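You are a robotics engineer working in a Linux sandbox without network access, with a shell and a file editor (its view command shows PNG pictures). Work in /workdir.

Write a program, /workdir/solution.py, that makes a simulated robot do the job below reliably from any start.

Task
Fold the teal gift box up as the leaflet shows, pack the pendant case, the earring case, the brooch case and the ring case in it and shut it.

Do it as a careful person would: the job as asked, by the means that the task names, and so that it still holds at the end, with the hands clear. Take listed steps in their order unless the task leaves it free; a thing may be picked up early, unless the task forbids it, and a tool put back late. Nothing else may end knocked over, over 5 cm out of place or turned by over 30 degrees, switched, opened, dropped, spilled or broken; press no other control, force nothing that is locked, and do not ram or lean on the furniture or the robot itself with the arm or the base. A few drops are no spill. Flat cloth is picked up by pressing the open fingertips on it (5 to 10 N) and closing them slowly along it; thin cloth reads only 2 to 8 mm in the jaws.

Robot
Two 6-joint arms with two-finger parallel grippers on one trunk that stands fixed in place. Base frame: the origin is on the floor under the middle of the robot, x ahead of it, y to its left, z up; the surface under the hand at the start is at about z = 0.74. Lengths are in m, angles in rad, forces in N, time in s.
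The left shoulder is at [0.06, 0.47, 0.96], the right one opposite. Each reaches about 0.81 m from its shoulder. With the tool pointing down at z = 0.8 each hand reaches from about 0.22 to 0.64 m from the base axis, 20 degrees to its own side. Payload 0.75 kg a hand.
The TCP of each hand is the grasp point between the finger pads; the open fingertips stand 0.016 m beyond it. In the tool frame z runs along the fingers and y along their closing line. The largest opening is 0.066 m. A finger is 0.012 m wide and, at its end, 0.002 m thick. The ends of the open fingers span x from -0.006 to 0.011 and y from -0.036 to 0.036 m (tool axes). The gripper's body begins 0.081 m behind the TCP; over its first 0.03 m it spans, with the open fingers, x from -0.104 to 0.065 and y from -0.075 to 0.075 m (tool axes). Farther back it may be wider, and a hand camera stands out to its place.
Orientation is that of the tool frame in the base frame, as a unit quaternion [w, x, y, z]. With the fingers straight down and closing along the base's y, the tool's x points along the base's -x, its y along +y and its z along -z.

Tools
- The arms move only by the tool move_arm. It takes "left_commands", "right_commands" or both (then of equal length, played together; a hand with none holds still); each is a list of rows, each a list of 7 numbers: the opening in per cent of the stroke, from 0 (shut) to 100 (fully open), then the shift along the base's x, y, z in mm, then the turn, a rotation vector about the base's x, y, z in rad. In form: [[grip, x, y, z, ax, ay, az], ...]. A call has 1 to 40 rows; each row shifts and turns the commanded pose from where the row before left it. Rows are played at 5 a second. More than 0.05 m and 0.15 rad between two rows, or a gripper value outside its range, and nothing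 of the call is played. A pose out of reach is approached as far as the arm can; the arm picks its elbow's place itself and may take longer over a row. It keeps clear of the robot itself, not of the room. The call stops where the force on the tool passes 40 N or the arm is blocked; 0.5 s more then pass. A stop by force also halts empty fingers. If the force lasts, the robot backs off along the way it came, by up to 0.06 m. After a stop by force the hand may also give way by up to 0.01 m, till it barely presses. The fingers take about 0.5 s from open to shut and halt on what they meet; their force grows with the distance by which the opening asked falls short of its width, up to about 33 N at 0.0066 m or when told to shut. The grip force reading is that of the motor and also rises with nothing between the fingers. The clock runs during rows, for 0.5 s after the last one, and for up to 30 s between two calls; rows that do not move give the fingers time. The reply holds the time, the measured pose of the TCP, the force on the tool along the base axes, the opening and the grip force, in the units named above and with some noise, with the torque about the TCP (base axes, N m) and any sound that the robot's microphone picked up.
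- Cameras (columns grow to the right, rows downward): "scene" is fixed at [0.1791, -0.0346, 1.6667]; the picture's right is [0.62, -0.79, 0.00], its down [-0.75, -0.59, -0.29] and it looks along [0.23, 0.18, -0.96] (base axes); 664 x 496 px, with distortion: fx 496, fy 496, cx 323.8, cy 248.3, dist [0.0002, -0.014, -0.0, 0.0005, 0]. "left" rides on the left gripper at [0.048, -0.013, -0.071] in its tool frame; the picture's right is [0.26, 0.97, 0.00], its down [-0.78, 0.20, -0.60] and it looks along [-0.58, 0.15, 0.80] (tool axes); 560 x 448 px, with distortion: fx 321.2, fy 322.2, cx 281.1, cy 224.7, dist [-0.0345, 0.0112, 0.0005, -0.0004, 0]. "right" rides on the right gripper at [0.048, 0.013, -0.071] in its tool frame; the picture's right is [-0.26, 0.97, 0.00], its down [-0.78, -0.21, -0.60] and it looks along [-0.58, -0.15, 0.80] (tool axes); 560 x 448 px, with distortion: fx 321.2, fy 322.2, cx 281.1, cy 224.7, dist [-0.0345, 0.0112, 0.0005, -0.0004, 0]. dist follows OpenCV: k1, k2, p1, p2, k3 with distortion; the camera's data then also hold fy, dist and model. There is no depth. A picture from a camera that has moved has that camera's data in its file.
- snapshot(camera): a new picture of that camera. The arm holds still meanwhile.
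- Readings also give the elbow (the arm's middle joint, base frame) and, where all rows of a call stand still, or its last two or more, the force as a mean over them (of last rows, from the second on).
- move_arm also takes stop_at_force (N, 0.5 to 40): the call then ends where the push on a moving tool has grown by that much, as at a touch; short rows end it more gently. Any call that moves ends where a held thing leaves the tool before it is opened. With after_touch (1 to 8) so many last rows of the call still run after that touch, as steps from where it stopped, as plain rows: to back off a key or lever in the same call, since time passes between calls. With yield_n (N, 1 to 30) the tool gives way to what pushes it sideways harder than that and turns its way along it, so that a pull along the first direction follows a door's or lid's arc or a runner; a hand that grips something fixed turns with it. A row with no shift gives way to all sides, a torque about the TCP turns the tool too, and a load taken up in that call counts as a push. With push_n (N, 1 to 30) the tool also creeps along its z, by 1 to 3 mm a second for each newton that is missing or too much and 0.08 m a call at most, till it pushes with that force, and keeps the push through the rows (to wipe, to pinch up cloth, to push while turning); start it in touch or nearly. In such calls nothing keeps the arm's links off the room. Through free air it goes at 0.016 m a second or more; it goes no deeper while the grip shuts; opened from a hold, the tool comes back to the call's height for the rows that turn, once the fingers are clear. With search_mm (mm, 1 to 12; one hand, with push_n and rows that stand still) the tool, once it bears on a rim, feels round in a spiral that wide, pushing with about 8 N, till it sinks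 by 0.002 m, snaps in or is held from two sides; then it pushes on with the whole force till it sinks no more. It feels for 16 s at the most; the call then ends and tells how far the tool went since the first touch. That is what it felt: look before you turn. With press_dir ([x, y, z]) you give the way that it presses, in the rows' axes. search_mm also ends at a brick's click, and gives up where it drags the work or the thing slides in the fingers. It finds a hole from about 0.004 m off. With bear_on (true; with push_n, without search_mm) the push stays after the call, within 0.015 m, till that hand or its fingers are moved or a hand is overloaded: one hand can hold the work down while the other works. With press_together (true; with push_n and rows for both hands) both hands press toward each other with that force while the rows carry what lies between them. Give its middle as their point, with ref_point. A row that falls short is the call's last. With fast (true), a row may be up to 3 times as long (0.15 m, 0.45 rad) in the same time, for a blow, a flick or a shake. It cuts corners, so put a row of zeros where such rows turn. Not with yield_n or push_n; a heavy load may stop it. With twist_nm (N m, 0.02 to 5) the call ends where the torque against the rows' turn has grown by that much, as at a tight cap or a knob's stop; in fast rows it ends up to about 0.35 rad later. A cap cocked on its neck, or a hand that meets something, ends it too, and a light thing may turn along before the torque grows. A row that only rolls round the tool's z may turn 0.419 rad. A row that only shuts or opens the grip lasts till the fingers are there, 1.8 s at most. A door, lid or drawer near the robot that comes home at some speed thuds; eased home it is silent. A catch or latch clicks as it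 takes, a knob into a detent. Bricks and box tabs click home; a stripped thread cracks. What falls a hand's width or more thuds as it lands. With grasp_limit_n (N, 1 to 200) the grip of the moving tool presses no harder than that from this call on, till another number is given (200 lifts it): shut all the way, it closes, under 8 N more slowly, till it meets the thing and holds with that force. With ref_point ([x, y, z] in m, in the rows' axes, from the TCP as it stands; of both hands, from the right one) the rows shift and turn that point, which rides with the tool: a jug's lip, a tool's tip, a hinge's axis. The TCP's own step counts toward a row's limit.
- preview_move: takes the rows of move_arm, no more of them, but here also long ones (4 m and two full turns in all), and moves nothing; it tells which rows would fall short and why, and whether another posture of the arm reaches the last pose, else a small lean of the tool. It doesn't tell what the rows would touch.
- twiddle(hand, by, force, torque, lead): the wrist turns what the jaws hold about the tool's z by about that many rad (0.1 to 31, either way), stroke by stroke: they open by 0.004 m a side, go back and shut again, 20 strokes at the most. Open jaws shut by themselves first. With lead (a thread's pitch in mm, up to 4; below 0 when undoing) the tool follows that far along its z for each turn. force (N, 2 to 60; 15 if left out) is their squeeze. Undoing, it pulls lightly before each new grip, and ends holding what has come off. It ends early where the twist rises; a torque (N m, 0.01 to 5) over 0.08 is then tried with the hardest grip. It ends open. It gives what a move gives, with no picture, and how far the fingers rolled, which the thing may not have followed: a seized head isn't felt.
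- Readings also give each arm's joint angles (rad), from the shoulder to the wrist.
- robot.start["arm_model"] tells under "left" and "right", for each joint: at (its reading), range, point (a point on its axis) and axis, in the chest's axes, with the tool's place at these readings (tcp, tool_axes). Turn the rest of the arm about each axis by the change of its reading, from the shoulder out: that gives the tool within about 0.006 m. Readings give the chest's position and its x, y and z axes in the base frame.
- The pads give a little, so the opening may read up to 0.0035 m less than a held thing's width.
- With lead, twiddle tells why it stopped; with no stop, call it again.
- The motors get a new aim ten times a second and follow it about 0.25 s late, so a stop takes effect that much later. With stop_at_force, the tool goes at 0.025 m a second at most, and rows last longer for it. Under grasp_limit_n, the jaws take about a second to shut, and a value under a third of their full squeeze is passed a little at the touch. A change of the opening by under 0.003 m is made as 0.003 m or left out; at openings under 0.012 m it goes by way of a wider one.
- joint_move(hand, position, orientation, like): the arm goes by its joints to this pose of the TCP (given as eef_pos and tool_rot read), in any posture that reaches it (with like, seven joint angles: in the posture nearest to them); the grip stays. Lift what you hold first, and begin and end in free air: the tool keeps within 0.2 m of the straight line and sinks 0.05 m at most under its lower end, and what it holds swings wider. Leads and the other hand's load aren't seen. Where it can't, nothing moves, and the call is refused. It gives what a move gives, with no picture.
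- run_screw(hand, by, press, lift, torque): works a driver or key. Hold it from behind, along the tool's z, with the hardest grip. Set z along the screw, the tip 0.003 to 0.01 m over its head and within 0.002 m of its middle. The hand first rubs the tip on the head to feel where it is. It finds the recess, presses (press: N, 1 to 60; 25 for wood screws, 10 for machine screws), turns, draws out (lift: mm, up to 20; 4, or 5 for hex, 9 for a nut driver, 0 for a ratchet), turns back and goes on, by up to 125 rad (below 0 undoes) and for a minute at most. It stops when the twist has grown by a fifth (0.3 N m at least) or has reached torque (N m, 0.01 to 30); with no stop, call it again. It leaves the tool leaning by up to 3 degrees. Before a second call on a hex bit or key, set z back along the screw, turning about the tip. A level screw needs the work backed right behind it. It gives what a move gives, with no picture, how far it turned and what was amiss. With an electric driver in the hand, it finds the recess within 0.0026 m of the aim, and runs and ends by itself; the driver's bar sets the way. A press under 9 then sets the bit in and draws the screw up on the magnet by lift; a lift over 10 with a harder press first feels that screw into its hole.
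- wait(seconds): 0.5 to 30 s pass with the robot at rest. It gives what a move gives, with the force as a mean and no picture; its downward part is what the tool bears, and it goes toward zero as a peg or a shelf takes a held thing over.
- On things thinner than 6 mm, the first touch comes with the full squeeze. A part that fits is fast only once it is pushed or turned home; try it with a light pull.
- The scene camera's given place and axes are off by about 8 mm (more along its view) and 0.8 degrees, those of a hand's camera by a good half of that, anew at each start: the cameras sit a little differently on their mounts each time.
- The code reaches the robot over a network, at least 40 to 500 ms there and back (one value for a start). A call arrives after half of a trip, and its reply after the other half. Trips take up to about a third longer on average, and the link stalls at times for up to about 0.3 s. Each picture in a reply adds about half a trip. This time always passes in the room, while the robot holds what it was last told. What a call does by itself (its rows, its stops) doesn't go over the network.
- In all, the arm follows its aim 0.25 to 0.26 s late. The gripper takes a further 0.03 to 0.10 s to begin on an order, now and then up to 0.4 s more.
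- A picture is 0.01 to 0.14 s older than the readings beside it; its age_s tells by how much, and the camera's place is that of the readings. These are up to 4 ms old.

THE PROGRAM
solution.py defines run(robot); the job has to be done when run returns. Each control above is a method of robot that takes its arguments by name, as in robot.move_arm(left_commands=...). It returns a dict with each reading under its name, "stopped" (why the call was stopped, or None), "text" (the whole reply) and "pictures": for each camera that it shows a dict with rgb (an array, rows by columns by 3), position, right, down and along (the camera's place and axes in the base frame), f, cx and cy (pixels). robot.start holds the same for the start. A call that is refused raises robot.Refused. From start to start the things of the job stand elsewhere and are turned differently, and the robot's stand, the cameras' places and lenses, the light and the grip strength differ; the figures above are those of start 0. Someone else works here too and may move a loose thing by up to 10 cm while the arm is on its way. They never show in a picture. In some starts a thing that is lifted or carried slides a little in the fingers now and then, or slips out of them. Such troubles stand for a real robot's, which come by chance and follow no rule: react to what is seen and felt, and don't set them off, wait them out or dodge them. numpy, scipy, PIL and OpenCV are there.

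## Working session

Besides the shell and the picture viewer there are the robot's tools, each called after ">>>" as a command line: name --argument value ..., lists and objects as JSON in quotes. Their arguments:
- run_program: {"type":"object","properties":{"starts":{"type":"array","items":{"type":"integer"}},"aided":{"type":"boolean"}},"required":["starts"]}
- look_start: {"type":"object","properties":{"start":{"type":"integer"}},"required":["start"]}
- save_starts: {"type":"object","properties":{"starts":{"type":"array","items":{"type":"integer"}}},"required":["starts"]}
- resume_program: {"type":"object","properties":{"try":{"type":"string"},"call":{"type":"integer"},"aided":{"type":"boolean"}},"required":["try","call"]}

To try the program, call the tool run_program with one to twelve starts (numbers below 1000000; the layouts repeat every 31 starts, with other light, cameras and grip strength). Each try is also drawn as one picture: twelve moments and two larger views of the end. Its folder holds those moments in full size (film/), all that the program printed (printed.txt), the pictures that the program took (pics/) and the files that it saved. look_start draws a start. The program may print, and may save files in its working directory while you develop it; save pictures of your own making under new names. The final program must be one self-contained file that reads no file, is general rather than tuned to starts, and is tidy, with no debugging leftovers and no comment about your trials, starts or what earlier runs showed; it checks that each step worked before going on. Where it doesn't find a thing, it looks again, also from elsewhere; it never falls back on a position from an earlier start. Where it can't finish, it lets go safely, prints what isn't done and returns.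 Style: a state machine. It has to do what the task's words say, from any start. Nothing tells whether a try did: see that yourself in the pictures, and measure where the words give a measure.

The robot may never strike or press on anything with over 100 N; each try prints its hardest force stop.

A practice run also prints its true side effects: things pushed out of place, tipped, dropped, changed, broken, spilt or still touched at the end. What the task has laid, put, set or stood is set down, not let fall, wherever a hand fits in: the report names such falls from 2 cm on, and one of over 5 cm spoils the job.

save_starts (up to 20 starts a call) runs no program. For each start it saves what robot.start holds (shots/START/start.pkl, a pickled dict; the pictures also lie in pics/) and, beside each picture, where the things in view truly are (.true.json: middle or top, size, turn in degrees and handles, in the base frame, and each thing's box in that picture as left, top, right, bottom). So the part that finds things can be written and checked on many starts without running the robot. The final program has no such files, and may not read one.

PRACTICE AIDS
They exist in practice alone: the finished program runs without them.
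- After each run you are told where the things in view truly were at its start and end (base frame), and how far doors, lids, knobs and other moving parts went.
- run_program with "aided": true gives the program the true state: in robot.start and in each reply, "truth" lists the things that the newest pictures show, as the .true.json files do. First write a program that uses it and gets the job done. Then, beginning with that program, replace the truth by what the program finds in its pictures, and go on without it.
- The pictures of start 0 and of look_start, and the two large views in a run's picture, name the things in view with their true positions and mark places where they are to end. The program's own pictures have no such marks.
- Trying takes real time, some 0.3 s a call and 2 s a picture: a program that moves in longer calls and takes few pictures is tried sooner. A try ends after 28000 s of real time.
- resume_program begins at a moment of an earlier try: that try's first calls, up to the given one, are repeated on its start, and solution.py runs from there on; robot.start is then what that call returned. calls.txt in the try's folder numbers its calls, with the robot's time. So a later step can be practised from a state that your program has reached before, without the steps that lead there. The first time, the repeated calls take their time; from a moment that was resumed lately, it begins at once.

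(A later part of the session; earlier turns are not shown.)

```bash
cd /workdir && cat src/e_strokes.py && cat src/c_motion.py
```

```text
# ---------------------------------------------------------------- strokes
# A fold frame is a crease's own: x out along the unfolded panel, y toward its inner face, z along the hinge.
# A hand in it leans outward by `lean` and along the hinge by `pitch`; `flip` turns it half round.

LENGTH = {"side": 40.1 * MM, "wing": 32.2 * MM, "flap": 31.5 * MM, "inner": 39.4 * MM, "front": 41.6 * MM,
          "lid": 124.8 * MM}
ROLL = ("front", "top", "inner")
COVER = ("back", "lid", "flap")
SQUARE = np.pi / 2
FORK = 0.03                                # the opening at which one finger works alone
OUTER, INNER = 1, -1
LIFT_GAP = 0.7 * MM                        # how high over the table a fingertip takes a flat panel's edge


def length_of(crease):
    return LENGTH[crease.split()[-1]]


def fold_frame(crease, angles):
    panel = PANELS[crease]
    own = frame(np.c_[np.cross(EZ, panel.axis), EZ, panel.axis], panel.pivot)
    return panel_frames(np.eye(4), angles)[panel.parent] @ own


def edge_at(length, angle, u):
    """Where the back of a panel ends, in its fold frame."""
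    return length * radial(angle) + CARD / 2 * radial(angle - SQUARE) + u * EZ


def fork(point, opening, finger, lean, pitch, flip):
    """A pose that closes across the hinge, with the outer or the inner fingertip at a point."""
    across = np.array([np.cos(lean), -np.sin(lean), 0])
    along = -np.cos(pitch) * np.array([np.sin(lean), np.cos(lean), 0]) - np.sin(pitch) * EZ
    pose = tool_pose(point, along, flip * across, TIP + flip * finger * opening / 2 * EY)
    return shifted(pose, 5 * MM * abs(pose[1, 0]) * EY)


def behind(hinge, angle, length, overlap, u, opening, finger, lean, pitch, flip):
    """A pose in which one finger touches the back of a panel, reaching this far over its edge."""
    way = max(angle, SQUARE)
    point = hinge + edge_at(length, angle, u) - overlap * radial(way)
    pose = fork((point[0], max(point[1], 3 * MM), point[2]), opening, finger, lean, pitch, flip)
    spots, out = carry(pose, finger_points(flip * finger, opening)) - hinge, radial(way - SQUARE)
    past_edge = (length - spots @ radial(angle)) / max(out @ radial(angle), 1e-6)
    past_back = (spots @ radial(angle + SQUARE) + CARD / 2) / max(-out @ radial(angle + SQUARE), 1e-6)
    return shifted(pose, np.minimum(past_edge, past_back).max() * out)


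def coming_to(keys, aside, height=0.025):
    """The keys, after two more that come down beside the first and then close in on it."""
    first = keys[0]._replace(pose=shifted(keys[0].pose, aside), push=NO_PUSH)
    return [first._replace(pose=shifted(first.pose, -height * first.pose[:3, 2])), first] + keys


def lift_keys(crease, u, pitch, flip, angles, misses=(0.0, 0.0), end=47 * DEG):
    """One finger stands on the blank, the other takes a flat panel by its edge; tilting the hand raises the edge.

    First the hand rocks onto the outer and onto the inner fingertip; `misses` is how much too high each was then read.
    """
    length, base, spare = length_of(crease), fold_frame(crease, angles), 6.5 * MM
    stand = np.array([-min(0.02, STROKE - length - spare), CARD / 2, u])

    def key(angle, spare=0.0, outer=0.0, inner=0.0):
        reach = edge_at(length, angle, u) + LIFT_GAP * radial(angle + SQUARE) - stand
        width = min(np.linalg.norm(reach) + spare, STROKE)
        outer, inner = outer + misses[0], inner + misses[1]
        pose = fork(stand + inner * EY, width, INNER, (inner - outer) / width - np.arctan2(reach[1], reach[0]), pitch, flip)
        return Key(base @ pose, width, angles={**angles, crease: angle})

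    return ([key(0, spare, *np.array(heights) * MM) for heights in ((30, 30), (6, 8), (-0.7, 3), (3, 0), (0, 0))]
            + [key(angle) for angle in np.linspace(0, end, 7)] + [key(end, STROKE, z, z) for z in (4 * MM, 30 * MM)])


def last_hinge(creases, angles):
    """The hinge of the last of some panels in a row and its angle, in the fold frame of the first."""
    hinge = (inverse(fold_frame(creases[0], angles)) @ fold_frame(creases[-1], angles))[:3, 3] * (1, 1, 0)
    return hinge, sum(angles[name] for name in creases)


def sweep_keys(creases, end, u, lean, pitch, flip, angles):
    """The outer finger gets behind the raised edge of a row of panels and carries the first round to the end angle."""
    length, start, base, keys = length_of(creases[-1]), angles[creases[0]], fold_frame(creases[0], angles), []
    for turned in np.linspace(0, end - start, int((end - start) / (11 * DEG)) + 2):
        load = min(1, turned / (15 * DEG))
        state = {**angles, creases[0]: start + turned, **{name: angles[name] + 7 * DEG * load for name in creases[1:]}}
        hinge, angle = last_hinge(creases, state)
        overlap = length * np.interp(angle, (35 * DEG, 60 * DEG), (0.5, 0.27))
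        pose = behind(hinge, angle, length, overlap, u, FORK, OUTER, lean, pitch, flip)
        keys.append(Key(base @ pose, FORK, base[:3, :3] @ radial(max(angle, 50 * DEG) + SQUARE) * 5 * load, state))
    return coming_to(keys, 8 * MM * base[:3, 0])


def there_and_back(start, peak, rest, count):
    return [*np.linspace(start, peak, count), *np.linspace(peak, rest, count // 2 + 1)[1:]]


def ear_keys(ear, end, pitch, flip, angles):
    """The fingers take an ear by its faces from above, turn it about its hinge, and last draw its side upright."""
    side = PANELS[ear].parent

    def key(angle, lean=min(angles[side], 84 * DEG), over=0.0):
        state = {**angles, ear: angle, side: lean}
        base = fold_frame(ear, state)
        up = np.sign(base[2, 2]) * EZ
        height = carry(inverse(base), PANELS[side].pivot) * EZ + (23 * MM + over) * up
        along = -np.cos(pitch) * up - np.sin(pitch) * radial(angle)
        return Key(base @ tool_pose(0.032 * radial(angle) + height, along, flip * radial(angle + SQUARE)), 0.026,
                   angles=state)

    return ([key(angles[ear], over=0.035)] + [key(angle) for angle in there_and_back(angles[ear], end, 87 * DEG, 13)]
            + [key(87 * DEG, SQUARE)])


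def crimp_keys(u, pitch, flip, angles):
    """The fingers take the inner wall by its faces and bend it on its own crease, sparing that of the wall top."""
    base = fold_frame("front", angles)

    def key(stage, over=0.0):
        state = {**angles, **dict(zip(ROLL, stage))}
        hinge, angle = last_hinge(ROLL, state)
        point = hinge + (0.011 + over) * radial(angle) + u * EZ
        return Key(base @ fork(point, 0.0, OUTER, SQUARE - angle, pitch, flip), 0.026, angles=state)

    start, (peak, rest) = [angles[name] for name in ROLL], np.array([(30, 15, 82), (38, 14, 38)]) * DEG
    return [key(start, 0.045)] + [key(stage) for stage in there_and_back(start, peak, rest, 9)]


def roll_keys(u, lean, pitch, flip, angles):
    """The inner finger stands the front up, folds the inner wall down and draws it and the top in over the ears."""
    base, keys = fold_frame("front", angles), []
    stages = np.array([[angles[name] / DEG for name in ROLL], (88, 22, max(50, angles["inner"] / DEG + 8)),
                       (88, 22, 115), (88, 55, 122)]) * DEG
    for share in np.r_[np.linspace(0, 0.15, 4), np.linspace(0.2, 1, 13)]:
        state = {**angles, **{name: np.interp(share, (0, 0.2, 0.8, 1), values) for name, values in zip(ROLL, stages.T)}}
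        hinge, angle = last_hinge(ROLL, state)
        reach, force, tilt, spare = (np.interp(share, (0, 0.2, 0.35, 0.8, 1), values) for values in (
            np.array([27, 33, 34, 34, 34]) * MM, (1, 6, 8, 8, 8), lean * np.array([0.45, 1, 1, 0.75, 0]),
            np.array([8, 8, 0, 0, 0]) * MM))
        wall = edge_at(0.025, stages[-1, 0], 0)[0]
        width = (wall - (hinge + edge_at(reach, angle, 0))[0]) / np.cos(tilt) + spare if share >= 0.2 else 0.048
        push = force * radial(min(angle, np.pi) + SQUARE)
        pose = behind(hinge, angle, LENGTH["inner"], LENGTH["inner"] - reach, u, width, INNER, tilt, pitch, flip)
        keys.append(Key(base @ pose, width, base[:3, :3] @ push, state))
    return coming_to(keys, 12 * MM * base[:3, 0])


def wall_keys(wall, u, pitch, flip, angles):
    """The fingers come down over a standing wall, to take it by its faces and hold it upright."""
    base, middle = fold_frame(wall, angles), np.array([-3.4 * MM * (wall == "front"), length_of(wall), u])
    return [Key(base @ fork(middle + over * EY, 0.0, OUTER, 0.0, pitch, flip), FORK, angles=angles)
            for over in (0.02, -0.02)]


def choices(make, angles, touched, **options):
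    """Of the strokes for all combinations of these options, each given as {value: cost}, those that have room."""
    strokes = (Stroke(partial(make, *(value for value, _ in combination)), angles, sum(cost for _, cost in combination))
               for combination in product(*(option.items() for option in options.values())))
    return [stroke for stroke in strokes if stroke.is_clear(touched)]


def degrees(*values, best=0, cost=0.003):
    return {value * DEG: abs(value - best) * cost for value in values}


def millimetres(*values, best=0, cost=0.001):
    return {value * MM: abs(value - best) * cost for value in values}


FLIPS = {1: 0.0, -1: 0.0}


def back_keys(wing, along, lean, share, flip, angles, end=91 * DEG):
    """The fingers take a standing wing by its faces, and raise the lid and the back wall by it."""
    spot = PANELS[wing].pivot * (1, 0, 1) + along * EY + 14 * MM * np.cross(EZ, PANELS[wing].axis)

    def key(angle, over=0.0):
        state = {**angles, "back": angle}
        face = panel_frames(np.eye(4), state)[wing]
        rot = turn((lean + share * (angle - angles["back"])) * EX) @ turn(8 * DEG * PANELS[wing].axis)
        return Key(tool_pose(carry(face, spot) + over * rot @ EZ, rot @ -EZ, flip * rot @ EX), 0.026, angles=state)

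    return [key(angles["back"], 0.04)] + [key(angle) for angle in there_and_back(angles["back"], end, 34 * DEG, 10)]


def lid_keys(u, lean, pitch, flip, angles, end=66 * DEG):
    """The inner finger gets behind the lid and carries it over, till the outer one stands behind the back wall."""
    base, keys = fold_frame("back", angles), []
    width = (60 * MM * np.sin(end) + 0.5 * MM) / np.cos(lean)
    stages = np.r_[np.linspace((angles["back"], angles["lid"], 0.035), (SQUARE, 5 * DEG, 0.04), 6),
                   np.linspace((SQUARE, 15 * DEG, 0.052), (SQUARE, 35 * DEG, 0.065), 3),
                   np.linspace((SQUARE, 50 * DEG, 0.065), (SQUARE, end, 0.065), 3)]
    for back, lid, overlap in stages:
        lid = max(lid, min(angles["lid"], 50 * DEG))
        state = {**angles, "back": back, "lid": lid}
        pose = behind(*last_hinge(COVER[:2], state), LENGTH["lid"], overlap, u, width, INNER, lean, pitch, flip)
        push = radial(back + lid + SQUARE) * 0.25 / (LENGTH["lid"] - overlap)
        keys.append(Key(base @ pose, width, base[:3, :3] @ push, state))
    return coming_to(keys, 0.022 * EY)


def lowered(key, lid, force):
    """The last of the lid's keys, tipped about its outer fingertip till the lid is at this angle."""
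    tips = carry(key.pose, [TIP + s * key.opening / 2 * EY for s in (1, -1)])
    pivot = tips[tips[:, 1].argmax()]
    return Key(swing(pivot, (lid - key.angles["lid"]) * EX) @ key.pose, key.opening, force, {**key.angles, "lid": lid})


def tuck_keys(stages, u, lean, pitch, flip, angles):
    """The shut fingers, from the front, carry the flap through these angles of back wall, lid and flap."""
    base, keys = fold_frame("back", angles), []
    for stage in stages:
        state = {**angles, **dict(zip(COVER, stage))}
        hinge, angle = last_hinge(COVER, state)
        pose = behind(hinge, angle, LENGTH["flap"], 0.011, u, 0.0, OUTER, -lean, pitch, flip)
        force = np.interp(state["flap"], (angles["flap"], 105 * DEG), (1, 7))
        keys.append(Key(base @ pose, 0.0, base[:3, :3] @ radial(angle + SQUARE) * force, state))
    return keys


def rim_key(u, lean, pitch, flip, angles):
    """The shut fingers lie across the top of the front wall, leaning away from the box."""
    pose = fold_frame("back", angles) @ fork(np.zeros(3), 0.0, OUTER, -lean, pitch, flip)
    return Key(laid_over(pose, RIM * MM + u * EX), 0.0, angles=angles)


def front_keys(u, lean, pitch, flip, angles):
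    """All that the hand at the front does while the lid is shut: it holds the rim, then folds the flap."""
    stages = np.array([(90, 67, 50), (90, 71, 108)]) * DEG
    return [rim_key(u, lean, pitch, flip, angles)] + tuck_keys(stages, u, lean, pitch, flip, angles)


def grasp_key(name, axis, pitch, flip):
    """The open fingers round a case, in its frame, closing along one of its axes."""
    across = flip * np.eye(3)[axis]
    along = turn(pitch * across) @ -EZ
    tip = (CASE_FOOT + 10 * MM) * EZ + along * (3.5 * MM - 5 * MM * abs(np.sin(pitch))) / np.cos(pitch)
    return Key(tool_pose(tip, along, across), 2 * CASES[name][axis] + 6 * MM)


def setting_keys(slot, grasp, angles):
    """The fingers bring a case down onto its place in the box."""
    return [Key(shifted(slot @ grasp.pose, height * EZ), grasp.opening, angles=angles) for height in (0.05, 0.025, 0.0)]


# ---------------------------------------------------------------- moving and looking

class Trouble(Exception):
    """Something went wrong that the current step cannot put right."""


def tool_pose(point, along, across, at=TIP):
    """The pose that puts the tool's point `at` here, fingers along one direction and closing along another."""
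    z = unit(along)
    y = unit(np.asarray(across, float) - z * (z @ across))
    rot = np.c_[np.cross(y, z), y, z]
    return frame(rot, np.asarray(point, float) - rot @ at)


def lean_and_spin(pose):
    """An orientation as a spin about the vertical from DOWN, and then a lean (a rotation vector)."""
    axis = np.cross(-EZ, pose[:3, 2])
    lean = axis / max(np.linalg.norm(axis), 1e-9) * np.arccos(np.clip(-pose[2, 2], -1, 1))
    spun = turn(-lean) @ pose[:3, :3] @ DOWN
    return lean, np.arctan2(spun[1, 0], spun[0, 0])


NO_PUSH = np.zeros(3)
Key = namedtuple("Key", "pose opening push angles", defaults=(NO_PUSH, None))


class Hand:
    """One arm: its readings, and the lead its command needs to overcome the joints' sag and friction."""

    PLAY = np.array([2.5, 10.0, 7.0, 3.0, 5.0, 4.0]) * 1e-3
    STIFFNESS = np.array([175.0, 320.0, 480.0, 80.0, 200.0, 50.0])

    def __init__(self, side, chain):
        self.side, self.chain = side, chain
        self.q = self.goal = self.command = self.force = None
        self.width = self.opening = STROKE
        self.heading, self.push = np.zeros(6), NO_PUSH
        self.trims = np.zeros((2, 6))

    def read(self, reply):
        w, x, y, z = reply[self.side + "_tool_rot"]
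        q = self.chain.joints(frame(Rotation.from_quat([x, y, z, w]).as_matrix(), reply[self.side + "_eef_pos"]))
        rounded = np.delete(reply[self.side + "_joint angles"], 2)
        self.q = q if abs(q - rounded).max() < 0.01 else rounded
        self.width, self.force = reply[self.side + "_gripper_width"], np.array(reply[self.side + "_ft_force"])

    def lead(self):
        tool, axes, points = self.chain.links(self.goal)
        torques = np.cross(axes, carry(tool, TIP) - points) @ self.push
        weight = self.chain.weight_torques(self.goal)[0]
        sag = np.array([0, -3e-3 - 2.8e-3 * weight, -5.5e-3, 0, 0, 0])
        heading = self.heading.copy()
        heading[1] = min(1, heading[1] + max(0, -self.push[2] / 6))      # bearing down, the shoulder never eases off
        trim = self.trims[0] + (heading + 1) / 2 * (self.trims[1] - self.trims[0])
        friction = self.PLAY + (0, 1.3e-3 * weight, 0, 0, 0, 0)
        return sag + heading * friction + trim + torques / self.STIFFNESS

    def row(self, goal, opening, push=NO_PUSH):
        """The row of move_arm that takes the joints to this goal, the fingertips pushing with this force."""
        self.heading = np.clip(self.heading + (goal - self.goal) / 0.002, -1, 1)
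        self.goal, self.opening, self.push, before = goal, opening, push, self.command
        self.command = self.chain.pose(goal + self.lead())
        return np.r_[np.clip(100 * opening / STROKE, 0, 100), (self.command - before)[:3, 3] / MM,
                     rotvec_of(self.command[:3, :3] @ before[:3, :3].T)]

    def learn(self):
        """After a free move: put the miss of each joint down to its friction, and head for the goal."""
        miss = self.goal - self.q
        for way, trim in zip((-1, 1), self.trims):
            trim += np.where(self.heading * way > 0.9, np.clip(miss, -0.012, 0.012), 0)
        self.trims = np.clip(self.trims, -0.025, 0.025)
        self.heading = np.where(abs(miss) > 0.0008, np.sign(miss), self.heading)


class Rig:
    """Both arms and the cameras. Poses here are true ones, as far as the belief knows the arms' errors."""

    ROW_SHIFT, ROW_TURN = 0.025, 0.095

    def __init__(self, robot):
        self.robot, self.belief, self.room = robot, Belief(), Room()
        self.hands = {side: Hand(side, chain) for side, chain in self.belief.chains.items()}
        self.sounds, self.holder = "", None    # what was heard, and which hand bears on the box
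        self.read(robot.start)

    def read(self, reply):
        self.sounds += str(reply.get("heard") or "")
        for hand in self.hands.values():
            hand.read(reply)

    def pose(self, side):
        return self.belief.tool(side, self.hands[side].q)

    def aim(self, side):
        return self.belief.tool(side, self.hands[side].goal)

    def solve(self, side, pose):
        return self.hands[side].chain.joints(pose, self.belief[side])

    def anchor(self, side):
        """Make the arm's command known, by sending it to where it is."""
        hand = self.hands[side]
        hand.goal, hand.heading, hand.push = hand.q, np.zeros(6), NO_PUSH
        hand.command = hand.chain.pose(hand.goal + hand.lead())
        x, y, z, w = Rotation.from_matrix(hand.command[:3, :3]).as_quat().tolist()
        self.read(self.robot.joint_move(hand=side, position=hand.command[:3, 3].tolist(), orientation=[w, x, y, z],
                                        like=np.insert(hand.q, 2, 0).tolist()))

    def play(self, tracks, **options):
        """Play lists of (joints, opening, push), one entry a row. Returns why it was stopped, if it was."""
        tracks = {side: track for side, track in tracks.items() if track}
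        length = max(map(len, tracks.values()), default=0)
        if not length:
            return None
        rows = np.reshape([[self.hands[side].row(*track[min(i, len(track) - 1)]) for side, track in tracks.items()]
                           for i in range(length)], (length, len(tracks), 7))
        shifts, turns = (np.linalg.norm(part, axis=2).max(axis=1) for part in (rows[..., 1:4], rows[..., 4:]))
        parts = np.maximum(shifts // 48, turns // 0.145).astype(int) + 1
        rows[..., 1:] /= parts[:, None, None]
        rows = np.repeat(rows, parts, axis=0)
        for first in range(0, len(rows), 40):
            reply = self.robot.move_arm(**{side + "_commands": rows[first:first + 40, i].tolist()
                                           for i, side in enumerate(tracks)}, **options)
            self.read(reply)
            if reply["stopped"] or "out of reach" in reply["text"]:
                for side in tracks:
                    self.anchor(side)
                left = re.search(r"row (\d+) \((\w+) hand\): the held thing left", reply["stopped"] or "")
                if left and left[2] in tracks and tracks[left[2]][-1][1] > 0:        # open fingers only brushed it
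                    done = np.searchsorted(np.cumsum(parts), first + int(left[1]), side="right")
                    return self.play({side: track[min(done, len(track) - 1):] for side, track in tracks.items()}, **options)
                return reply["stopped"] or "out of reach"
        return None

    def track(self, side, waypoints, speed=0.12, start=None):
        """Rows along straight lines through poses or keys."""
        hand, step, rows = self.hands[side], min(0.2 * speed, self.ROW_SHIFT), []
        last = start or Key(self.aim(side), hand.opening, hand.push)
        for waypoint in waypoints:
            key = waypoint if isinstance(waypoint, Key) else Key(waypoint, last.opening)
            distance, angle = gap(last.pose, key.pose)
            count = int(np.ceil(max(distance / step, angle / min(8 * step, self.ROW_TURN), key.opening != last.opening,
                                    np.linalg.norm(key.push - last.push) / 3) - 1e-3))
            for share in np.arange(1, count + 1) / max(count, 1):
                q = self.solve(side, between(last.pose, key.pose, share))
                if hand.chain.room(q) < -0.1:
                    raise Trouble(f"the {side} hand cannot reach {key.pose[:3, 3].round(3)}")
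                rows.append((q, last.opening + share * (key.opening - last.opening),
                             last.push + share * (key.push - last.push)))
            last = key
        return rows

    def move_both(self, waypoints, speed):
        """Take each hand through its waypoints, so that they start and arrive together."""
        tracks = {side: self.track(side, points, speed) for side, points in waypoints.items()}
        length = max(1, *map(len, tracks.values()))
        for side, track in tracks.items():
            hand = self.hands[side]
            rows = np.array([np.r_[row] for row in [(hand.goal, hand.opening, hand.push)] + track])
            at = np.linspace(0, len(track), length + 1)[1:]
            rows = np.array([np.interp(at, np.arange(len(rows)), column) for column in rows.T]).T
            tracks[side] = [(row[:6], row[6], row[7:]) for row in rows]
        return self.play(tracks)

    def move(self, side, *waypoints, speed=0.12, **options):
        return self.play({side: self.track(side, waypoints, speed)}, **options)

    def glide(self, side, start, end):
        """Joints along a straight line between two poses, the hand spinning the way that its wrist allows."""
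        (lean_a, spin_a), (lean_b, spin_b) = lean_and_spin(start), lean_and_spin(end)
        for spin in sorted(wrap(spin_b - spin_a) + np.array([0, -2, 2]) * np.pi, key=abs):
            angle = np.hypot(spin, np.linalg.norm(lean_b - lean_a))
            count = int(max(gap(start, end)[0] / self.ROW_SHIFT, angle / self.ROW_TURN)) + 1
            path = [self.solve(side, frame(turn(lean_a + share * (lean_b - lean_a)) @ turn((spin_a + share * spin) * EZ)
                                           @ DOWN, start[:3, 3] + share * (end - start)[:3, 3]))
                    for share in np.linspace(0, 1, count + 1)]
            if min(map(self.hands[side].chain.room, path)) > -0.1 and abs(np.diff(path, axis=0)).max() < 0.6:
                return path[1:]
        return None

    def swivel(self, side, start, end):
        """Joints from one pose to another, each turning evenly and the shoulder lifting the hand where it would sink."""
        first, last = self.solve(side, start), self.solve(side, end)
        floor = min(hand_corners(pose, STROKE)[:, 2].min() for pose in (start, end)) - 0.01
        shares = np.linspace(0, 1, int(np.nan_to_num(abs(last - first).sum()) / 0.12) + 3)[1:, None]
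        for lift in (0, 0.15, 0.3, 0.5):
            path = first + shares * (last - first) - lift * np.sin(np.pi * shares) * np.eye(6)[1]
            corners = np.array([hand_corners(self.belief.tool(side, q), STROKE) for q in np.nan_to_num(path)])
            if self.hands[side].chain.room(path).min() > -0.1 and corners[..., 2].min() > floor \
                    and self.room.hand_fits(corners).all():
                return list(path)
        return None

    def within_reach(self, side, pose):
        """The pose, drawn toward the shoulder if the arm would be stretched for it."""
        chain = self.hands[side].chain
        out = pose[:3, 3] - chain.HAND * pose[:3, 2] - chain.shoulder
        share = np.sqrt(max(chain.REACH ** 2 - out[2] ** 2, 0.01)) / np.hypot(*out[:2])
        return shifted(pose, min(share - 1, 0) * out * (1, 1, 0))

    def back_off(self, side, distance, opening=None):
        """Take any push off the fingers and draw them back along their own line."""
        pose, opening = self.aim(side), self.hands[side].opening if opening is None else opening
        self.move(side, Key(pose, opening), self.within_reach(side, shifted(pose, -distance * pose[:3, 2])))

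    def crossing(self, side, start, end, margin):
        """Two poses over these, so high that the hand passes over all that lies between them."""
        way = np.linspace(start[:3, 3], end[:3, 3], 20)
        card = carry(self.belief.box(), card_points(self.belief.angles()))
        top = max(card[cdist(card[:, :2], way[:, :2]).min(axis=1) < 0.1, 2].max(initial=0),
                  TABLE_Z + max(0.042, self.room.at(self.room.heights, way).max()))
        droop = max(pose[2, 3] - hand_corners(pose, STROKE)[:, 2].min() for pose in (start, end))
        return [self.within_reach(side, shifted(pose, max(0, top + droop + margin - pose[2, 3]) * EZ))
                for pose in (start, end)]

    def route(self, side, pose, opening=None, margin=0.025):
        """Rows that rise, cross over, keeping away from the other hand, and come down to a pose."""
        hand, other = self.hands[side], self.hands[OTHER[side]]
        opening = hand.opening if opening is None else opening
        start, end = self.crossing(side, self.aim(side), pose, margin)
        middle, balls = between(start, end, 0.5), hand_balls(self.aim(other.side), other.opening)
        away = unit((hand_balls(middle, 0)[:, :3] - balls[:, :3]).mean(axis=0) * (1, 1, 0)) + 0.4 * EZ
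        ways = [[]] + [[self.within_reach(side, shifted(p, out * away)) for p in (start, end)] for out in (0.05, 0.1)]
        found = []
        for leg, stops in product((self.glide, self.swivel), ways):
            legs = [leg(side, a, b) for a, b in zip([start] + stops, stops + [end])]
            if None not in legs:
                path = sum(legs, [])
                found.append((min(balls_apart(hand_balls(self.belief.tool(side, q), opening), balls) for q in path), path))
                if found[-1][0] > 0.005:
                    break
        if not found:
            raise Trouble(f"the {side} hand finds no way to {pose[:3, 3].round(3)}")
        return (self.track(side, [start]) + [(q, opening) for q in max(found, key=lambda way: way[0])[1]]
                + self.track(side, [pose], start=Key(end, opening)))

    def travel(self, side, pose, opening=None, **way):
        stopped = self.play({side: self.route(side, pose, opening, **way)})
        if stopped:
            raise Trouble(f"the {side} arm was stopped on its way: {stopped}")

    def settle(self, side, tolerance=0.7 * MM, tries=3):
        """In free air: correct what friction has left between the tool and its aim."""
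        hand = self.hands[side]
        for _ in range(tries):
            if gap(self.pose(side), self.aim(side))[0] < tolerance or np.linalg.norm(hand.force) > 12:
                break
            hand.learn()
            self.play({side: [(hand.goal, hand.opening)]})

    def bear(self, side, force):
        """Of a hand that pushes down: push harder until the force reads as much."""
        hand = self.hands[side]
        for _ in range(2):
            if hand.force[2] < force - 3:
                self.move(side, Key(self.aim(side), hand.opening, hand.push - min(force - hand.force[2], 8) * EZ))

    def grip(self, side, opening, **options):
        """Move the fingers alone. Returns the width they come to."""
        hand = self.hands[side]
        self.play({side: [(hand.goal, opening, hand.push)]}, **options)
        return hand.width

    def wait(self, seconds):
        self.read(self.robot.wait(seconds=seconds))

    def picture(self, camera, reply=None):
        reply = reply or self.robot.snapshot(camera=camera)
        return Picture(camera, reply["pictures"][camera], {side: hand.q for side, hand in self.hands.items()},
                       {side: hand.width for side, hand in self.hands.items()})
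```

```bash
cd /workdir && cat src/f_acts.py src/h_job.py
```

```text
# ---------------------------------------------------------------- looking

SIGHT = {"left": unit([-0.72, 0.15, 0.68]), "right": unit([-0.72, -0.15, 0.68])}    # clear of the fingers, tool axes
LENS = np.array([0.048, 0.0, -0.071])
SURE = 0.05                                # the lead from which a crease's angle counts as seen


def view_poses(rig, side, target, distances, leans=(0, 25, 45)):
    """(pose, joints) from which this hand's camera sees a point, with room all round the hand."""
    chain, found = rig.hands[side].chain, []
    card = carry(rig.belief.box(), card_points(rig.belief.angles()))
    home = np.arctan2(*(chain.shoulder - target)[1::-1])
    for distance, lean, veer, spin in product(distances, leans, (0, -60, 60), range(0, 360, 60)):
        if lean or not veer:
            rot = (turn((home + veer * DEG) * EZ) @ turn(lean * DEG * EY) @ turn(spin * DEG * EZ) @ turn(40 * DEG * EY)
                   @ DOWN)
            pose = frame(rot, target - rot @ (LENS + distance * SIGHT[side]))
            q = chain.joints(pose)
            corners = hand_corners(pose, STROKE)
            if (chain.room(q) > 0.2 and corners[:, 2].min() > TABLE_Z + 0.06 and rig.room.hand_fits(corners - 0.02 * EX)
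                    and clearance(pose, STROKE, card, card) > 0.015):
                found.append((pose, q))
    return found


def parking(side):
    sign = 1 if side == "left" else -1
    return frame(turn(-sign * 0.3 * EZ) @ DOWN, (0.32, sign * 0.42, TABLE_Z + 0.17))


def park(rig, *sides):
    rig.play({side: rig.route(side, parking(side)) for side in sides if gap(rig.aim(side), parking(side))[0] > 0.01})


def make_way(rig, side, *poses):
    """Park the other hand if it is near any of these poses or the way there."""
    other, path = OTHER[side], [rig.aim(side), *poses]
    spots = [between(a, b, share) for a, b in zip(path, path[1:]) for share in (0.33, 0.67, 1)]
    swept = np.concatenate([hand_balls(shifted(spot, z * EZ), STROKE) for spot in spots for z in (0, 0.08)])
    if balls_apart(swept, hand_balls(rig.aim(other), STROKE)) < 0.08:
        park(rig, other)


def views_of(rig, target, sides=SIDES, leans=(0, 25, 45)):
    """Pictures of a point, each from another place: by the hands' cameras, and at last from above."""
    lenses = []
    for side in (*sides, *sides):
        views = [(pose, q) for pose, q in view_poses(rig, side, target, (0.2, 0.26), leans)
                 if all(np.linalg.norm(carry(pose, LENS) - lens) > 0.09 for lens in lenses)]
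        if views:
            pose, _ = min(views, key=lambda view: np.linalg.norm((view[1] - rig.hands[side].q) * (2, 2, 2, 1, 1, 0.6)))
            lenses.append(carry(pose, LENS))
            make_way(rig, side, pose)
            rig.travel(side, pose, STROKE)
            yield rig.picture(side)
    park(rig, *SIDES)
    yield rig.picture("scene")


def fit_creases(belief, picture, creases, sure):
    """Fit the box with some creases read afresh. Returns which of them showed, or None if the picture disagrees."""
    for _ in range(2):
        start, readings = belief.state(), {}
        if creases:
            belief.fit_box(picture, borne_by(creases))
            readings = belief.scan(picture, creases)
        shown = [name for name, (_, lead, _) in readings.items() if lead > sure]
        anew = {name: angle for name, (angle, _, news) in readings.items() if name in shown or news > SURE}
        scanned = belief.box()
        belief.restore(start)
        for name, angle in with_top(anew).items():
            belief.guess(name, angle, (10 if name not in shown else 6 if name in ROLL[1:] else 3) * DEG)
        if not belief.fit_box(picture):
            break
        if not anew or gap(scanned, belief.box())[0] < 3 * MM:
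            counts = {name: belief.agreement(picture, borne_by([name])) for name in creases}
            if any(counts[name][0] < 0.45 * counts[name][1] for name in anew):
                break
            return [name for name, (good, count) in counts.items() if name in shown
                    or (good >= max(15, 0.8 * count) and belief.spread(name)[0] < 2 * DEG and name not in ROLL)]
        place = belief["place"]
        belief.restore(start)
        belief.guess("place", place, [3 * MM, 3 * MM, 0.02])
    return None


def take_in(belief, picture, creases=(), searches=((0.025, 15 * DEG), (0.125, 45 * DEG)), sure=SURE):
    """Bring the box's estimate up to date. Returns which of some creases showed, or None if the box did not."""
    before = belief.state()
    for reach in (None, *searches):
        if reach:
            belief.search([picture], reach)
        shown = fit_creases(belief, picture, creases, sure)
        if shown is not None:
            return shown
        belief.restore(before)
    return None


def examine(rig, creases, side="left"):
    """Look at the box until it is found and the first of these creases shows; each further view settles it more."""
    belief, found = rig.belief, False
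    target = carry(belief.box(), card_points(belief.angles(), creases[:1] or ["floor"]).mean(axis=0))
    for count, picture in enumerate(views_of(rig, target, (side, OTHER[side]), (25, 45)), 1):
        shown = take_in(belief, picture, creases, sure=SURE / count)
        found |= shown is not None
        if shown is not None and set(creases[:1]) <= set(shown):
            break
    if not found:
        raise Trouble("the box is not to be seen")


def confirm(rig, side):
    """Before touching the box: see from close by that it lies where it was."""
    belief, before = rig.belief, rig.belief.box()
    belief.disturb(1.5 * MM)
    if take_in(belief, rig.picture(side), searches=()) is None and take_in(belief, rig.picture("scene")) is None:
        raise Trouble("the box is not to be seen")
    distance, angle = gap(before, belief.box())
    if distance > 0.015 or angle > 6 * DEG:
        raise Trouble("the box has moved")


def survey(rig, side, count):
    """Pictures of the blank from postures as unlike as can be, which show the arm's own errors."""
    views = view_poses(rig, side, rig.belief.box()[:3, 3], (0.22, 0.30))
    taken, chosen = [rig.hands[side].q], []
    for _ in range(min(count, len(views))):
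        pose, q = max(views, key=lambda view: min(np.linalg.norm((view[1] - q) * (2, 2, 2, 1, 1.5, 0.6)) for q in taken))
        taken.append(q)
        chosen.append((pose, q))
    while chosen:
        pose, _ = chosen.pop(int(np.argmin([abs(q - rig.hands[side].q).max() for _, q in chosen])))
        make_way(rig, side, pose)
        rig.travel(side, pose, STROKE, margin=0.04)
        yield rig.picture(side)


def overlook(rig):
    """With the hands out of the way, see the box and what stands around it from above. Returns the picture."""
    park(rig, *SIDES)
    picture = rig.picture("scene")
    if take_in(rig.belief, picture) is not None:
        rig.room.see(rig.belief, picture)
    return picture


# ---------------------------------------------------------------- touching the box

def on_box(rig, keys):
    box = rig.belief.box()
    return [Key(box @ key.pose, key.opening, box[:3, :3] @ key.push) for key in keys]


def shut_on(keys):
    return [key._replace(opening=0.0) for key in keys]


def pushing(keys, push):
    return [key._replace(push=push) for key in keys]


def follow(rig, side, keys, speed=0.05, **options):
    """Play keys that are given in the box frame."""
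    stopped = rig.move(side, *on_box(rig, keys), speed=speed, **options)
    if stopped:
        raise Trouble(f"the {side} hand was stopped: {stopped}")


def follow_held(rig, side, keys, speed):
    """Play keys while the other hand, which bears on the box, pushes against them."""
    track, holder = rig.track(side, on_box(rig, keys), speed), rig.hands[OTHER[side]]
    stopped = rig.play({side: track,
                        holder.side: [(holder.goal, 0.0, (-0.6, -0.6, 0) * push + holder.push * EZ) for *_, push in track]})
    if stopped:
        raise Trouble(f"the {side} hand was stopped: {stopped}")


def reach_for(rig, side, stroke):
    """Bring a hand to the start of a stroke and look from there. Returns the keys for the box as it is seen."""
    rig.travel(side, rig.belief.box() @ stroke.keys[0].pose, stroke.keys[0].opening)
    confirm(rig, side)
    return stroke.make(rig.belief.angles())


def press(rig, side, hold, force, look=True):
    """Put the shut fingers on the box and bear down on it."""
    key = hold.keys[0]

    def over(height):
        return rig.within_reach(side, shifted(rig.belief.box() @ key.pose, height * EZ))

    if look:
        make_way(rig, side, over(0))
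        rig.travel(side, over(0.04), STROKE)
        confirm(rig, side)
    rig.travel(side, over(0.04), 0.0)
    rig.move(side, over(0.007))
    if key.pose[2, 3] > 0.04:                  # the top of a wall is narrow
        rig.settle(side)
    rig.holder = side
    follow(rig, side, [key, key._replace(push=-force * EZ)], 0.03)
    rig.bear(side, force)
    rig.belief.disturb(2 * MM)


def unpress(rig, side):
    rig.holder = None
    rig.move(side, rig.aim(side), rig.within_reach(side, shifted(rig.aim(side), 0.05 * EZ)))
    rig.belief.disturb(2 * MM)


def haul(rig, way):
    """Slide the box through these places: by a standing wall if it has one, else under the pressing fingers."""
    belief = rig.belief
    while way:
        angles, boxes = belief.angles(), placed([belief["place"], *way])
        walls = standing_walls(angles)
        grips = [grip for wall in walls
                 for grip in choices(partial(wall_keys, wall), angles, [wall, *ROLL], u=millimetres(0, -30, 30),
                                     pitch=degrees(0, -25, 25, -45, 45), flip=FLIPS)]
        options = []
        for grip, side in product(grips or holds_on(product([0], (0, -45, 45), [3]), [angles]), SIDES):
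            ease, chain = grip.ease(rig, side, boxes), rig.hands[side].chain
            steady = np.r_[True, abs(np.diff(chain.joints(boxes @ grip.poses[-1]), axis=0)).max(axis=1) < 1]
            span = np.cumprod(np.isfinite(ease) & steady).sum()
            options.append((span, ease[:span].min(initial=1), side, grip))
        span, _, side, grip = max(options, key=lambda option: option[:2])
        if span < 2:
            raise Trouble("no hand can slide the box")
        make_way(rig, side, *(boxes[:span] @ grip.poses[-1]))
        if grips:
            keys = reach_for(rig, side, grip)
            follow(rig, side, keys)
            if rig.grip(side, 0.0, grasp_limit_n=15) < 0.5 * MM:
                raise Trouble("the fingers missed the wall")
            rig.move(side, *[shifted(box @ keys[-1].pose, MM * EZ) for box in boxes[1:span]], speed=0.06)
            rig.grip(side, FORK, grasp_limit_n=200)
            rig.back_off(side, 0.04)
        else:
            press(rig, side, grip, 6.0)
            rig.move(side, *[Key(box @ grip.poses[0], 0.0, -6 * EZ) for box in boxes[1:span]], speed=0.05)
            unpress(rig, side)
        belief.guess("place", way[span - 2], [5 * MM, 5 * MM, 0.05])
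        examine(rig, [], side)
        distance, angle = gap(belief.box(), boxes[span - 1])
        way = way[span - 1:] if distance < 0.025 and angle < 12 * DEG else []


# ---------------------------------------------------------------- the job

class Job:
    """The state machine. Each state is a method that returns the next one."""

    TRIES, SETBACKS = 5, 14                    # how often one step is tried, and how many troubles are borne in all

    def __init__(self, robot):
        self.rig = Rig(robot)
        self.plan, self.hauls, self.tries, self.troubles = None, 0, Counter(), []
        self.calibrated = False

    def run(self):
        state = self.find
        while state:
            try:
                state = state()
            except (Trouble, self.rig.robot.Refused) as trouble:
                self.troubles.append(str(trouble))
                if state == self.give_up:
                    break
                state = self.recover if len(self.troubles) < self.SETBACKS else self.give_up
        self.report()

    def find(self):
        """Find the flat blank, and learn from looking at it how the arms and the cameras truly stand."""
        rig, belief = self.rig, self.rig.belief
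        pictures = [rig.picture(camera, None if self.troubles else rig.robot.start) for camera in (*SIDES, "scene")]
        unsure = {picture.camera for picture in pictures[:2] if not belief.fit_tips(picture)}
        for side in SIDES:
            rig.anchor(side)
        belief.guess("place", find_blank(belief, pictures), [0.02, 0.02, 0.06])
        if not any([belief.fit_box(picture) for picture in pictures]):
            raise Trouble("the blank is not to be seen")
        rig.room.see(belief, pictures[2])
        spot_cases(rig, pictures[2], CASES)
        pictures = []
        for side in SIDES[::-1]:
            for picture in survey(rig, side, 5):
                if side in unsure and belief.fit_tips(picture):
                    unsure.remove(side)
                if take_in(belief, picture) is not None:
                    pictures.append(picture)
        if unsure or len(pictures) < 6:
            raise Trouble("the blank and the fingers do not show well enough")
        for picture in pictures:
            rig.room.see(belief, picture)
        spot_cases(rig, overlook(rig), CASES)
        self.calibrated = True
        return self.choose

    def open_steps(self):
        """The makers of the tasks that may come next."""
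        rig, angles = self.rig, self.rig.belief.angles()
        steps = folding_steps(angles)
        loose = [name for name in CASES if name not in rig.belief.packed]
        if steps or is_shut(angles):
            return steps
        if loose:
            locate(rig, loose[0])
            return self.open_steps() if loose[0] in rig.belief.packed else [partial(packing, rig, loose[0])]
        return [partial(shutting, angles)]

    def choose(self):
        """Pick the next step and the way to do it; slide the box first if the arms cannot do it where it lies."""
        steps = self.open_steps()
        if not steps:
            return self.finish
        content = 0.05 if self.hauls == 0 else -1.0
        self.plan, way = plan_any(self.rig, steps, content)
        if way:
            overlook(self.rig)
            self.plan, way = plan_any(self.rig, steps, content)
        if not way:
            return self.perform
        self.hauls += 1
        if self.hauls > self.TRIES:
            raise Trouble("the box cannot be brought into reach")
        haul(self.rig, way)
        return self.choose

    def perform(self):
        task, self.hauls = self.plan.task, 0
        self.tries[task.name] += 1
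        if self.tries[task.name] > self.TRIES:
            self.troubles.append(f"it did not work to {task.name}")
            return self.give_up
        task.perform(self.rig, self.plan)
        return self.check

    def check(self):
        """See what the step has done to the creases; the next choice goes by that."""
        if self.plan.task.creases:
            self.rig.belief.disturb(2 * MM, 3 * DEG)
            self.examine()
        return self.choose

    def examine(self):
        belief, plan = self.rig.belief, self.plan
        examine(self.rig, [name for name in plan.task.creases if name not in belief.locked], plan.side)
        if is_latched(belief.angles()):
            belief.lock_front()

    def let_go(self):
        """Open the fingers and draw them off, the box being held down meanwhile if it was."""
        rig, holder = self.rig, self.rig.holder
        for side in SIDES:
            rig.anchor(side)
        if holder:
            rig.move(holder, Key(rig.aim(holder), 0.0, -HOLD * EZ))
        for side, hand in rig.hands.items():
            if side != holder and gap(rig.aim(side), parking(side))[0] > 0.02:
                rig.grip(side, min(hand.width + 0.026, STROKE), grasp_limit_n=200)
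                rig.back_off(side, 0.06)
        if holder:
            unpress(rig, holder)
        park(rig, *SIDES)

    def recover(self):
        """Get the hands clear and see afresh how things stand."""
        self.let_go()
        if not self.calibrated:
            return self.find
        self.rig.belief.disturb(8 * MM, 7 * DEG)
        overlook(self.rig)
        if self.plan:
            self.examine()
        return self.choose

    def finish(self):
        park(self.rig, *SIDES)

    def give_up(self):
        self.let_go()

    def report(self):
        angles = self.rig.belief.angles()
        undone = ["folding the box"] * bool(folding_steps(angles))
        undone += [f"packing the {name}" for name in CASES if name not in self.rig.belief.packed]
        undone += ["shutting the lid"] * (not is_shut(angles))
        print(f"Not done: {', '.join(undone)} ({self.troubles[-1]})." if undone else "The box is folded, packed and shut.")


def run(robot):
    Job(robot).run()
```

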